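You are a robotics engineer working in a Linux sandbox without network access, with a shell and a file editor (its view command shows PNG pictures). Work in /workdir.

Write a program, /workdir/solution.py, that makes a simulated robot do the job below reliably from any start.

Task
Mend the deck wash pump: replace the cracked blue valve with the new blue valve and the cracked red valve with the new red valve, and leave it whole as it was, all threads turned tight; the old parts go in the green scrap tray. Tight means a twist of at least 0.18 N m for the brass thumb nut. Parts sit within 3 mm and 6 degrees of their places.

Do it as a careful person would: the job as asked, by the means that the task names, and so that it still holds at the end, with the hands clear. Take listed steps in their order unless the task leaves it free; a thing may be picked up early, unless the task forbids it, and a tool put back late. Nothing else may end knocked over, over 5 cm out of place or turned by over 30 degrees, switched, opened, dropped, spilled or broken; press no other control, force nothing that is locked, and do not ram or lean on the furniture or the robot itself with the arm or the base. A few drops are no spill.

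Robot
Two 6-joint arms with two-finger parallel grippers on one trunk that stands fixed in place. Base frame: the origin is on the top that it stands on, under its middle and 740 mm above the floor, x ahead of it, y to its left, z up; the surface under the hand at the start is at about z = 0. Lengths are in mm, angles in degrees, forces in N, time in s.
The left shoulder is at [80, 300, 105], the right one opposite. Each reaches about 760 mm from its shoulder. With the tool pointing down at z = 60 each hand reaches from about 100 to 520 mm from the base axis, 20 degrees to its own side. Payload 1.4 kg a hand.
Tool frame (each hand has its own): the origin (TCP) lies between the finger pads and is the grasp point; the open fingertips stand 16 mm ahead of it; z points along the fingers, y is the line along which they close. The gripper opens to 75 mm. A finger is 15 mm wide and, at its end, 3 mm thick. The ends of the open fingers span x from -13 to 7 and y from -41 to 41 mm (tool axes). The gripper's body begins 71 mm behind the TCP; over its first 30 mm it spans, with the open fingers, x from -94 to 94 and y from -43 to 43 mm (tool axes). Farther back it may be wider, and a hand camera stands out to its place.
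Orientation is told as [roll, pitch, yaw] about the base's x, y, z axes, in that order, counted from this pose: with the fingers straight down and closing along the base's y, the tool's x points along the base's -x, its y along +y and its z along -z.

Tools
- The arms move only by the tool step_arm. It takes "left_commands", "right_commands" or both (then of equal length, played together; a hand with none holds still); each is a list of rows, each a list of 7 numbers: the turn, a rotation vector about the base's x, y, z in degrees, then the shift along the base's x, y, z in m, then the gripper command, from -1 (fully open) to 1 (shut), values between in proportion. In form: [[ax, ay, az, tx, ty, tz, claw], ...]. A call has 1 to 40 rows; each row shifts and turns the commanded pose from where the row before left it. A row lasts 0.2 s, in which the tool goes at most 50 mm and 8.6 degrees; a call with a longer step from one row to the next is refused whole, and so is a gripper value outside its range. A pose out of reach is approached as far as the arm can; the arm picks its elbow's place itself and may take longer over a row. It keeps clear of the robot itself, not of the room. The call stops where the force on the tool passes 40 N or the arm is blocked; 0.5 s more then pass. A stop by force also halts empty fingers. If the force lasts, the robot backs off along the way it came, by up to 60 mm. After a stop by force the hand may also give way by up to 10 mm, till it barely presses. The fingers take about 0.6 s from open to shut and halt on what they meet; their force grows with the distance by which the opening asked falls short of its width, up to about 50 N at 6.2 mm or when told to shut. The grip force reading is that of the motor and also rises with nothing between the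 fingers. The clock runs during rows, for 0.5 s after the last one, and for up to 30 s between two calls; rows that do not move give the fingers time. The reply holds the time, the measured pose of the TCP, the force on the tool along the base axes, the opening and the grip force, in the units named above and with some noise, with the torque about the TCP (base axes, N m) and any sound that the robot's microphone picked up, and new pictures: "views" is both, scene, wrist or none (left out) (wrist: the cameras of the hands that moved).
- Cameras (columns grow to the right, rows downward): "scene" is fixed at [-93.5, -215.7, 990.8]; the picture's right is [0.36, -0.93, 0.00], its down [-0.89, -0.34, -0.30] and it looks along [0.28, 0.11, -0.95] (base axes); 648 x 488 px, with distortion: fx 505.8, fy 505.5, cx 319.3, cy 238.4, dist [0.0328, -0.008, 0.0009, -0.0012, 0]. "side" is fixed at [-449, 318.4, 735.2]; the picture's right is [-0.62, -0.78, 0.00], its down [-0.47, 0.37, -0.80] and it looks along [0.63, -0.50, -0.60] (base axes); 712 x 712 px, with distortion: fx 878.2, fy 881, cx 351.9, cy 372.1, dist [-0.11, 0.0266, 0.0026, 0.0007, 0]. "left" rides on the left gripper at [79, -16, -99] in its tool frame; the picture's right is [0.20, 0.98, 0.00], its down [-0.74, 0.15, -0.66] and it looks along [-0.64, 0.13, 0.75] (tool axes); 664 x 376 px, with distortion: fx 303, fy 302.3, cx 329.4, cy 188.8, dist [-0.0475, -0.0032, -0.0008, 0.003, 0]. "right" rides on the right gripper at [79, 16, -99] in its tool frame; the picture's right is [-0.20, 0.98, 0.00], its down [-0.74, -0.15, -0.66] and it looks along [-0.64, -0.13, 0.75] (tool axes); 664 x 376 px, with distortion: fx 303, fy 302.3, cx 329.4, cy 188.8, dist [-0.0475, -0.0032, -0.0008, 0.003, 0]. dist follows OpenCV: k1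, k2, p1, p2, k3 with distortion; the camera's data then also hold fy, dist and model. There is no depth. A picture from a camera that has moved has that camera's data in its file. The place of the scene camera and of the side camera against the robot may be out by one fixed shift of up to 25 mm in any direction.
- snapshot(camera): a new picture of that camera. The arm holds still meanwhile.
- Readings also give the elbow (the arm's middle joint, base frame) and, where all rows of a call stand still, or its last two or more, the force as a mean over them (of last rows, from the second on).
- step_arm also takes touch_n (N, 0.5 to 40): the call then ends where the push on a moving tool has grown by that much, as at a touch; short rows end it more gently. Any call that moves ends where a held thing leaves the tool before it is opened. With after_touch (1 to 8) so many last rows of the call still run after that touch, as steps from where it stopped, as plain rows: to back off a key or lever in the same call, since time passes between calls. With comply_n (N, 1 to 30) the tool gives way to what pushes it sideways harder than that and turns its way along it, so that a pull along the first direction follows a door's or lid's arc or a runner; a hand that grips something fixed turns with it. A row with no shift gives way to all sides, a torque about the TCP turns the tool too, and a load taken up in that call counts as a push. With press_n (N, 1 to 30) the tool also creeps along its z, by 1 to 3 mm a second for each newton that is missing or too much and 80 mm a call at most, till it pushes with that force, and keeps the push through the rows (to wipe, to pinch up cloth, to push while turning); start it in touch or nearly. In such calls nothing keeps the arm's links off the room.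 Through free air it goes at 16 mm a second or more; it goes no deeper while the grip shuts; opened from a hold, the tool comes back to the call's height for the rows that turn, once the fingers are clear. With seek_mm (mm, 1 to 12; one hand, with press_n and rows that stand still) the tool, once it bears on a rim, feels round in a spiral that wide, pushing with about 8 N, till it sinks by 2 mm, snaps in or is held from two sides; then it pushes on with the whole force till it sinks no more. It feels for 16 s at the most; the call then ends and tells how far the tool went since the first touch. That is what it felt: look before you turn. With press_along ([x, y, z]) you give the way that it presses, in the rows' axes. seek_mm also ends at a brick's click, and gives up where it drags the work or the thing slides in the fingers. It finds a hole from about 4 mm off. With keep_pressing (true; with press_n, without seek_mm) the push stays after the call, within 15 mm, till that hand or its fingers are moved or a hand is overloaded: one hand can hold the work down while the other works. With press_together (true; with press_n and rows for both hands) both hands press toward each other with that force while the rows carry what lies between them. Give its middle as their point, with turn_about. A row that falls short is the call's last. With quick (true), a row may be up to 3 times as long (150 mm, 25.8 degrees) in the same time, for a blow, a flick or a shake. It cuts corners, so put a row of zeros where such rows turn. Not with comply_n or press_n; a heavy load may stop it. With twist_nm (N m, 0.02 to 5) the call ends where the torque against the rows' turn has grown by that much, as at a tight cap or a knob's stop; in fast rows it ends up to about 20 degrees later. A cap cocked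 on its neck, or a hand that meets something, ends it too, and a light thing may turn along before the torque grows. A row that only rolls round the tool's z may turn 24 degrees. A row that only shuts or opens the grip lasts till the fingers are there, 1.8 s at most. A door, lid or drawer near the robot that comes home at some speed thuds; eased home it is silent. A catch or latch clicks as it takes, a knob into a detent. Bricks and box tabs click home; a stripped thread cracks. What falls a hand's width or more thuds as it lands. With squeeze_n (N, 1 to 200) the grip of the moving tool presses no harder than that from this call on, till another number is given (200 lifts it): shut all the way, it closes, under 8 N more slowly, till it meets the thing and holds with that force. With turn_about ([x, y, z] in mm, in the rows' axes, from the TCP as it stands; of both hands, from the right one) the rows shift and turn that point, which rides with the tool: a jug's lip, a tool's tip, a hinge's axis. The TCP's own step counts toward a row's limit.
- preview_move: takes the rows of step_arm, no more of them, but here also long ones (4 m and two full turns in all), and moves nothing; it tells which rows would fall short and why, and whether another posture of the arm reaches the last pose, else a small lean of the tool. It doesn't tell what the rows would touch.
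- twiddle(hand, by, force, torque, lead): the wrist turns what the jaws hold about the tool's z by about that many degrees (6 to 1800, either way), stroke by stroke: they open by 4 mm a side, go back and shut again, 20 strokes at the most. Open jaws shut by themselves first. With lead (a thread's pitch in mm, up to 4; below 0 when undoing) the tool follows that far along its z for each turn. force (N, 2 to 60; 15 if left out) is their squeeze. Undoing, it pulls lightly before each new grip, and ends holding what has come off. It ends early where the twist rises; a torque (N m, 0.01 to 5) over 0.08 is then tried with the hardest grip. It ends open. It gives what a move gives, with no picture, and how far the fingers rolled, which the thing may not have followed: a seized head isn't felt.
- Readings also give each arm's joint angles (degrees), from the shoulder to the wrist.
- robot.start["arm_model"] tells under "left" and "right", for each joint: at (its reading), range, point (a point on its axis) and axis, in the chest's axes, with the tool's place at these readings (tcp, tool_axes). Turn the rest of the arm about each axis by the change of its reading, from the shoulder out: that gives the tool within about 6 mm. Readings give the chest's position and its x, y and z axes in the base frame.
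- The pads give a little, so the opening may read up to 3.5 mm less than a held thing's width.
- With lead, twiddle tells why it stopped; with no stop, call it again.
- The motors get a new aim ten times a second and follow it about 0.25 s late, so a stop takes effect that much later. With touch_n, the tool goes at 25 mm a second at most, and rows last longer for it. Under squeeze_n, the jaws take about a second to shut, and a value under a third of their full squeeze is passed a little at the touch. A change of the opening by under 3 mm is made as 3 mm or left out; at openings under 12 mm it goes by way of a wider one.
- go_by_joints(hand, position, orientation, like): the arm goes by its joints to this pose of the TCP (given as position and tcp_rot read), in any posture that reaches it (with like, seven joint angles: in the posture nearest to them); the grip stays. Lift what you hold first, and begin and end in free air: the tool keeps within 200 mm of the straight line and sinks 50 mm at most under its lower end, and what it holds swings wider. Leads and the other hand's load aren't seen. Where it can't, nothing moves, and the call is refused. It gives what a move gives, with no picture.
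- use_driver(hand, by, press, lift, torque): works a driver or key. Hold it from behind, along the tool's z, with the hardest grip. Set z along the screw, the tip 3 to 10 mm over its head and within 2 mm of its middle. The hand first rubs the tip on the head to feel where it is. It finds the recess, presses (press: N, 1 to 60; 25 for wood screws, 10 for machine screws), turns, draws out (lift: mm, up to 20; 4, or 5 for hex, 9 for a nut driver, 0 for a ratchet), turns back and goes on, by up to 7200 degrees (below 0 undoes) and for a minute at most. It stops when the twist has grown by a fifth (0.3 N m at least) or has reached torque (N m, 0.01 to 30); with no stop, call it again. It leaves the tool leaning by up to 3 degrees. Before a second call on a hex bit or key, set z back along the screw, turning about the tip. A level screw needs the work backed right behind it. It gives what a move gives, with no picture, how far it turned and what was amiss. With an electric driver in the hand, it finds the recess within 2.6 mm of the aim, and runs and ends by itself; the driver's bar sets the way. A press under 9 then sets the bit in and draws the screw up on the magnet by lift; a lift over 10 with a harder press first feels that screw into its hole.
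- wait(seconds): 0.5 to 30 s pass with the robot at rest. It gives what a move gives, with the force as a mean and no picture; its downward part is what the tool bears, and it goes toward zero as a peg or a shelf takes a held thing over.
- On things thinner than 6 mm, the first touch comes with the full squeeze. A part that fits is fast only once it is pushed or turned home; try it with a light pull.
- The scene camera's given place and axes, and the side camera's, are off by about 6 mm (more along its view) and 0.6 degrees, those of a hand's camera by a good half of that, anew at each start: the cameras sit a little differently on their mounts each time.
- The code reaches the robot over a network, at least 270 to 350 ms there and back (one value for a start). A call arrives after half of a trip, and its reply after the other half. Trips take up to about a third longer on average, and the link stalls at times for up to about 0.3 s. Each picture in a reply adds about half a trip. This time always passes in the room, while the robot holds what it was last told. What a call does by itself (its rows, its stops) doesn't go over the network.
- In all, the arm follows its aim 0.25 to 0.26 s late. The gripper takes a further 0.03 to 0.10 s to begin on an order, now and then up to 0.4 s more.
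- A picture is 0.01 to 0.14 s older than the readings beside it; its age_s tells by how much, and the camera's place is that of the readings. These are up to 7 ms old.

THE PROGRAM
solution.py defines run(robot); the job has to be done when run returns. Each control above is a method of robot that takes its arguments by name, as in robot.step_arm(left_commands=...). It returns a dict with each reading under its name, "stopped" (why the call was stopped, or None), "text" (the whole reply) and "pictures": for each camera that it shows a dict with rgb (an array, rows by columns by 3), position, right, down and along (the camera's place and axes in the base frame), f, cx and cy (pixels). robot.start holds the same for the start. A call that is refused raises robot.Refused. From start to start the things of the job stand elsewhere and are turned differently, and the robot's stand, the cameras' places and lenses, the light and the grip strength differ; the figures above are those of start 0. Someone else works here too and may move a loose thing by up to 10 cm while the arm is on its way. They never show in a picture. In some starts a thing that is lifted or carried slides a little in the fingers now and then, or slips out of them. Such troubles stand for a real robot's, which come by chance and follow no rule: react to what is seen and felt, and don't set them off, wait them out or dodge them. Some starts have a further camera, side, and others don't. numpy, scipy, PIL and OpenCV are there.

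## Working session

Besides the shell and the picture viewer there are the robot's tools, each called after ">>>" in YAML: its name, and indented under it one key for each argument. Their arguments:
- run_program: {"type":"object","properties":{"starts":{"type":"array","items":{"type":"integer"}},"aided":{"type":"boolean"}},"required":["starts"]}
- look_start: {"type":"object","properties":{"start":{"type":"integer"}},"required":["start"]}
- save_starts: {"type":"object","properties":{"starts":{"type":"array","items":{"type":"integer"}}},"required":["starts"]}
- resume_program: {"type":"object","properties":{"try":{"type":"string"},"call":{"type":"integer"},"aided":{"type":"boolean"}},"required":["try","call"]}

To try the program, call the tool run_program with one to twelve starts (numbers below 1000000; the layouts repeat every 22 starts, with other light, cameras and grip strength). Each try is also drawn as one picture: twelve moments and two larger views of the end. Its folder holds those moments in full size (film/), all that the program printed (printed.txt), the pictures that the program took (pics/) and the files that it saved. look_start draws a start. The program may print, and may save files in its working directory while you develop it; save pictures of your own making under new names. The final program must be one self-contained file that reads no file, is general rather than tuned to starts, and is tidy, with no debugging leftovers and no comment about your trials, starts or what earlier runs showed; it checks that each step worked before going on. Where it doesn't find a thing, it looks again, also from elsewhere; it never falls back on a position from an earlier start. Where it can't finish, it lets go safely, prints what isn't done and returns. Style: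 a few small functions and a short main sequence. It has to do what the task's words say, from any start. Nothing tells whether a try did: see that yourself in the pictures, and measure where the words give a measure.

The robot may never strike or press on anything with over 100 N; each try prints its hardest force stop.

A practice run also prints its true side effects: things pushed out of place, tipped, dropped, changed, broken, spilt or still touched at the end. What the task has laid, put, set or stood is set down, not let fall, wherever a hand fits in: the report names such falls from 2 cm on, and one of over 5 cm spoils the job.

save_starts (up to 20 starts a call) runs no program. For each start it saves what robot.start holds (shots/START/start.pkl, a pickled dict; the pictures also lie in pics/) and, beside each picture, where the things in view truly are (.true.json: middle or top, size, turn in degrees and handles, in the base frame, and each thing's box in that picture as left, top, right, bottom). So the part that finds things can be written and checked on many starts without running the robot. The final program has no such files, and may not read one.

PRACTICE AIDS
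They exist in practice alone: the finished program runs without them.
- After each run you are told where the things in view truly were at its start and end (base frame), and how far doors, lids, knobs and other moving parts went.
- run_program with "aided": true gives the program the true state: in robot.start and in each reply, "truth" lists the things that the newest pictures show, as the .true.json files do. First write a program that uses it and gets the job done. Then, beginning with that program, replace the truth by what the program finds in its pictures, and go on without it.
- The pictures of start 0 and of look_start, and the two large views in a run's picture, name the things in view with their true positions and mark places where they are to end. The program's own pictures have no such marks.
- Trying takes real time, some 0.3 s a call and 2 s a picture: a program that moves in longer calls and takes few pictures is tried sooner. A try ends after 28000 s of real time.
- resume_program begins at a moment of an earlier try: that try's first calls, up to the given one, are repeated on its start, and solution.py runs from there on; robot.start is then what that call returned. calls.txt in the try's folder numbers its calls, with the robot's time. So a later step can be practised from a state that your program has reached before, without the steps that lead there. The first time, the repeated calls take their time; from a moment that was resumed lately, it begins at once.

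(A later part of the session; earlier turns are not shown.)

```bash
cd /workdir && cmp solution.py dev/final_048.py && echo same && python3 -m py_compile solution.py && wc -l solution.py && grep -nE "open\(|pickle|np\.load|imread|truth|imwrite|\.save\(" solution.py | head
```

```text
same
1859 solution.py
```

```bash
cd /workdir && grep -niE "trial|earlier run|start [0-9]|debug|TODO|run 0" solution.py | head; echo ---; tail -n 60 solution.py
```

```text
---
def persist(step, arm, *things):
    """Do a step; if it goes wrong, take it up again from where things then stand, but not after a third knock."""
    outward = knocks = 0
    for attempts_left in range(17, -1, -1):
        try:
            arm.other.tuck(outward)
            return step(arm, *things)
        except Trouble as trouble:
            arm.back_off()
            knocks += isinstance(trouble, Knock)
            if not attempts_left or knocks == 3:
                raise
            if isinstance(trouble, OutOfReach):
                withdraw(arm)
                arm, outward = arm.other, 75
                for thing in things:
                    if thing.carrier is None and thing.pose is not None:
                        thing.lose()


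def withdraw(arm):
    """Stand any load down, on a free place or else right where it is, and draw the hand back."""
    with contextlib.suppress(Trouble):
        if arm.load:
            set_down(arm, free_spots(arm, arm.load))
    with contextlib.suppress(Trouble):
        if arm.load:
            arm.lower(shift(z=-arm.load.pose[2, 3] - 8) @ arm.pose)
            arm.load.lose()
            arm.back_off()
        arm.tuck()


def plan(bench):
    """The steps of the job, each with the arm that is to try it first and the things that it concerns."""
    left, right, (left_nut, right_nut) = bench.left, bench.right, bench.nuts
    return [(get_bearings, right), (locate, right, bench.tray, *bench.new),
            (park, right, right_nut), (park, left, left_nut), (park, left, bench.head),
            (scrap, right, bench.old[0]), (mount, right, bench.new[0]),
            (scrap, right, bench.old[1]), (mount, right, bench.new[1]),
            (close_pump, left, bench.head), (fasten, left, left_nut), (fasten, right, right_nut),
            (check_scrap, right, *bench.old)]


def run(robot):
    bench = Bench(robot)
    steps = plan(bench)
    try:
        for arm in bench.arms:
            arm.draw_back()
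        while steps:
            persist(*steps[0])
            steps.pop(0)
        print("The pump is mended and the cracked valves are in the scrap tray.")
    except Trouble as trouble:
        print(f"Stopped, because {trouble}. Not done:")
        for step, _, *things in steps:
            print("-", step.__name__.replace("_", " "), ", ".join(thing.name for thing in things))
    for arm in bench.arms:
        withdraw(arm)
```

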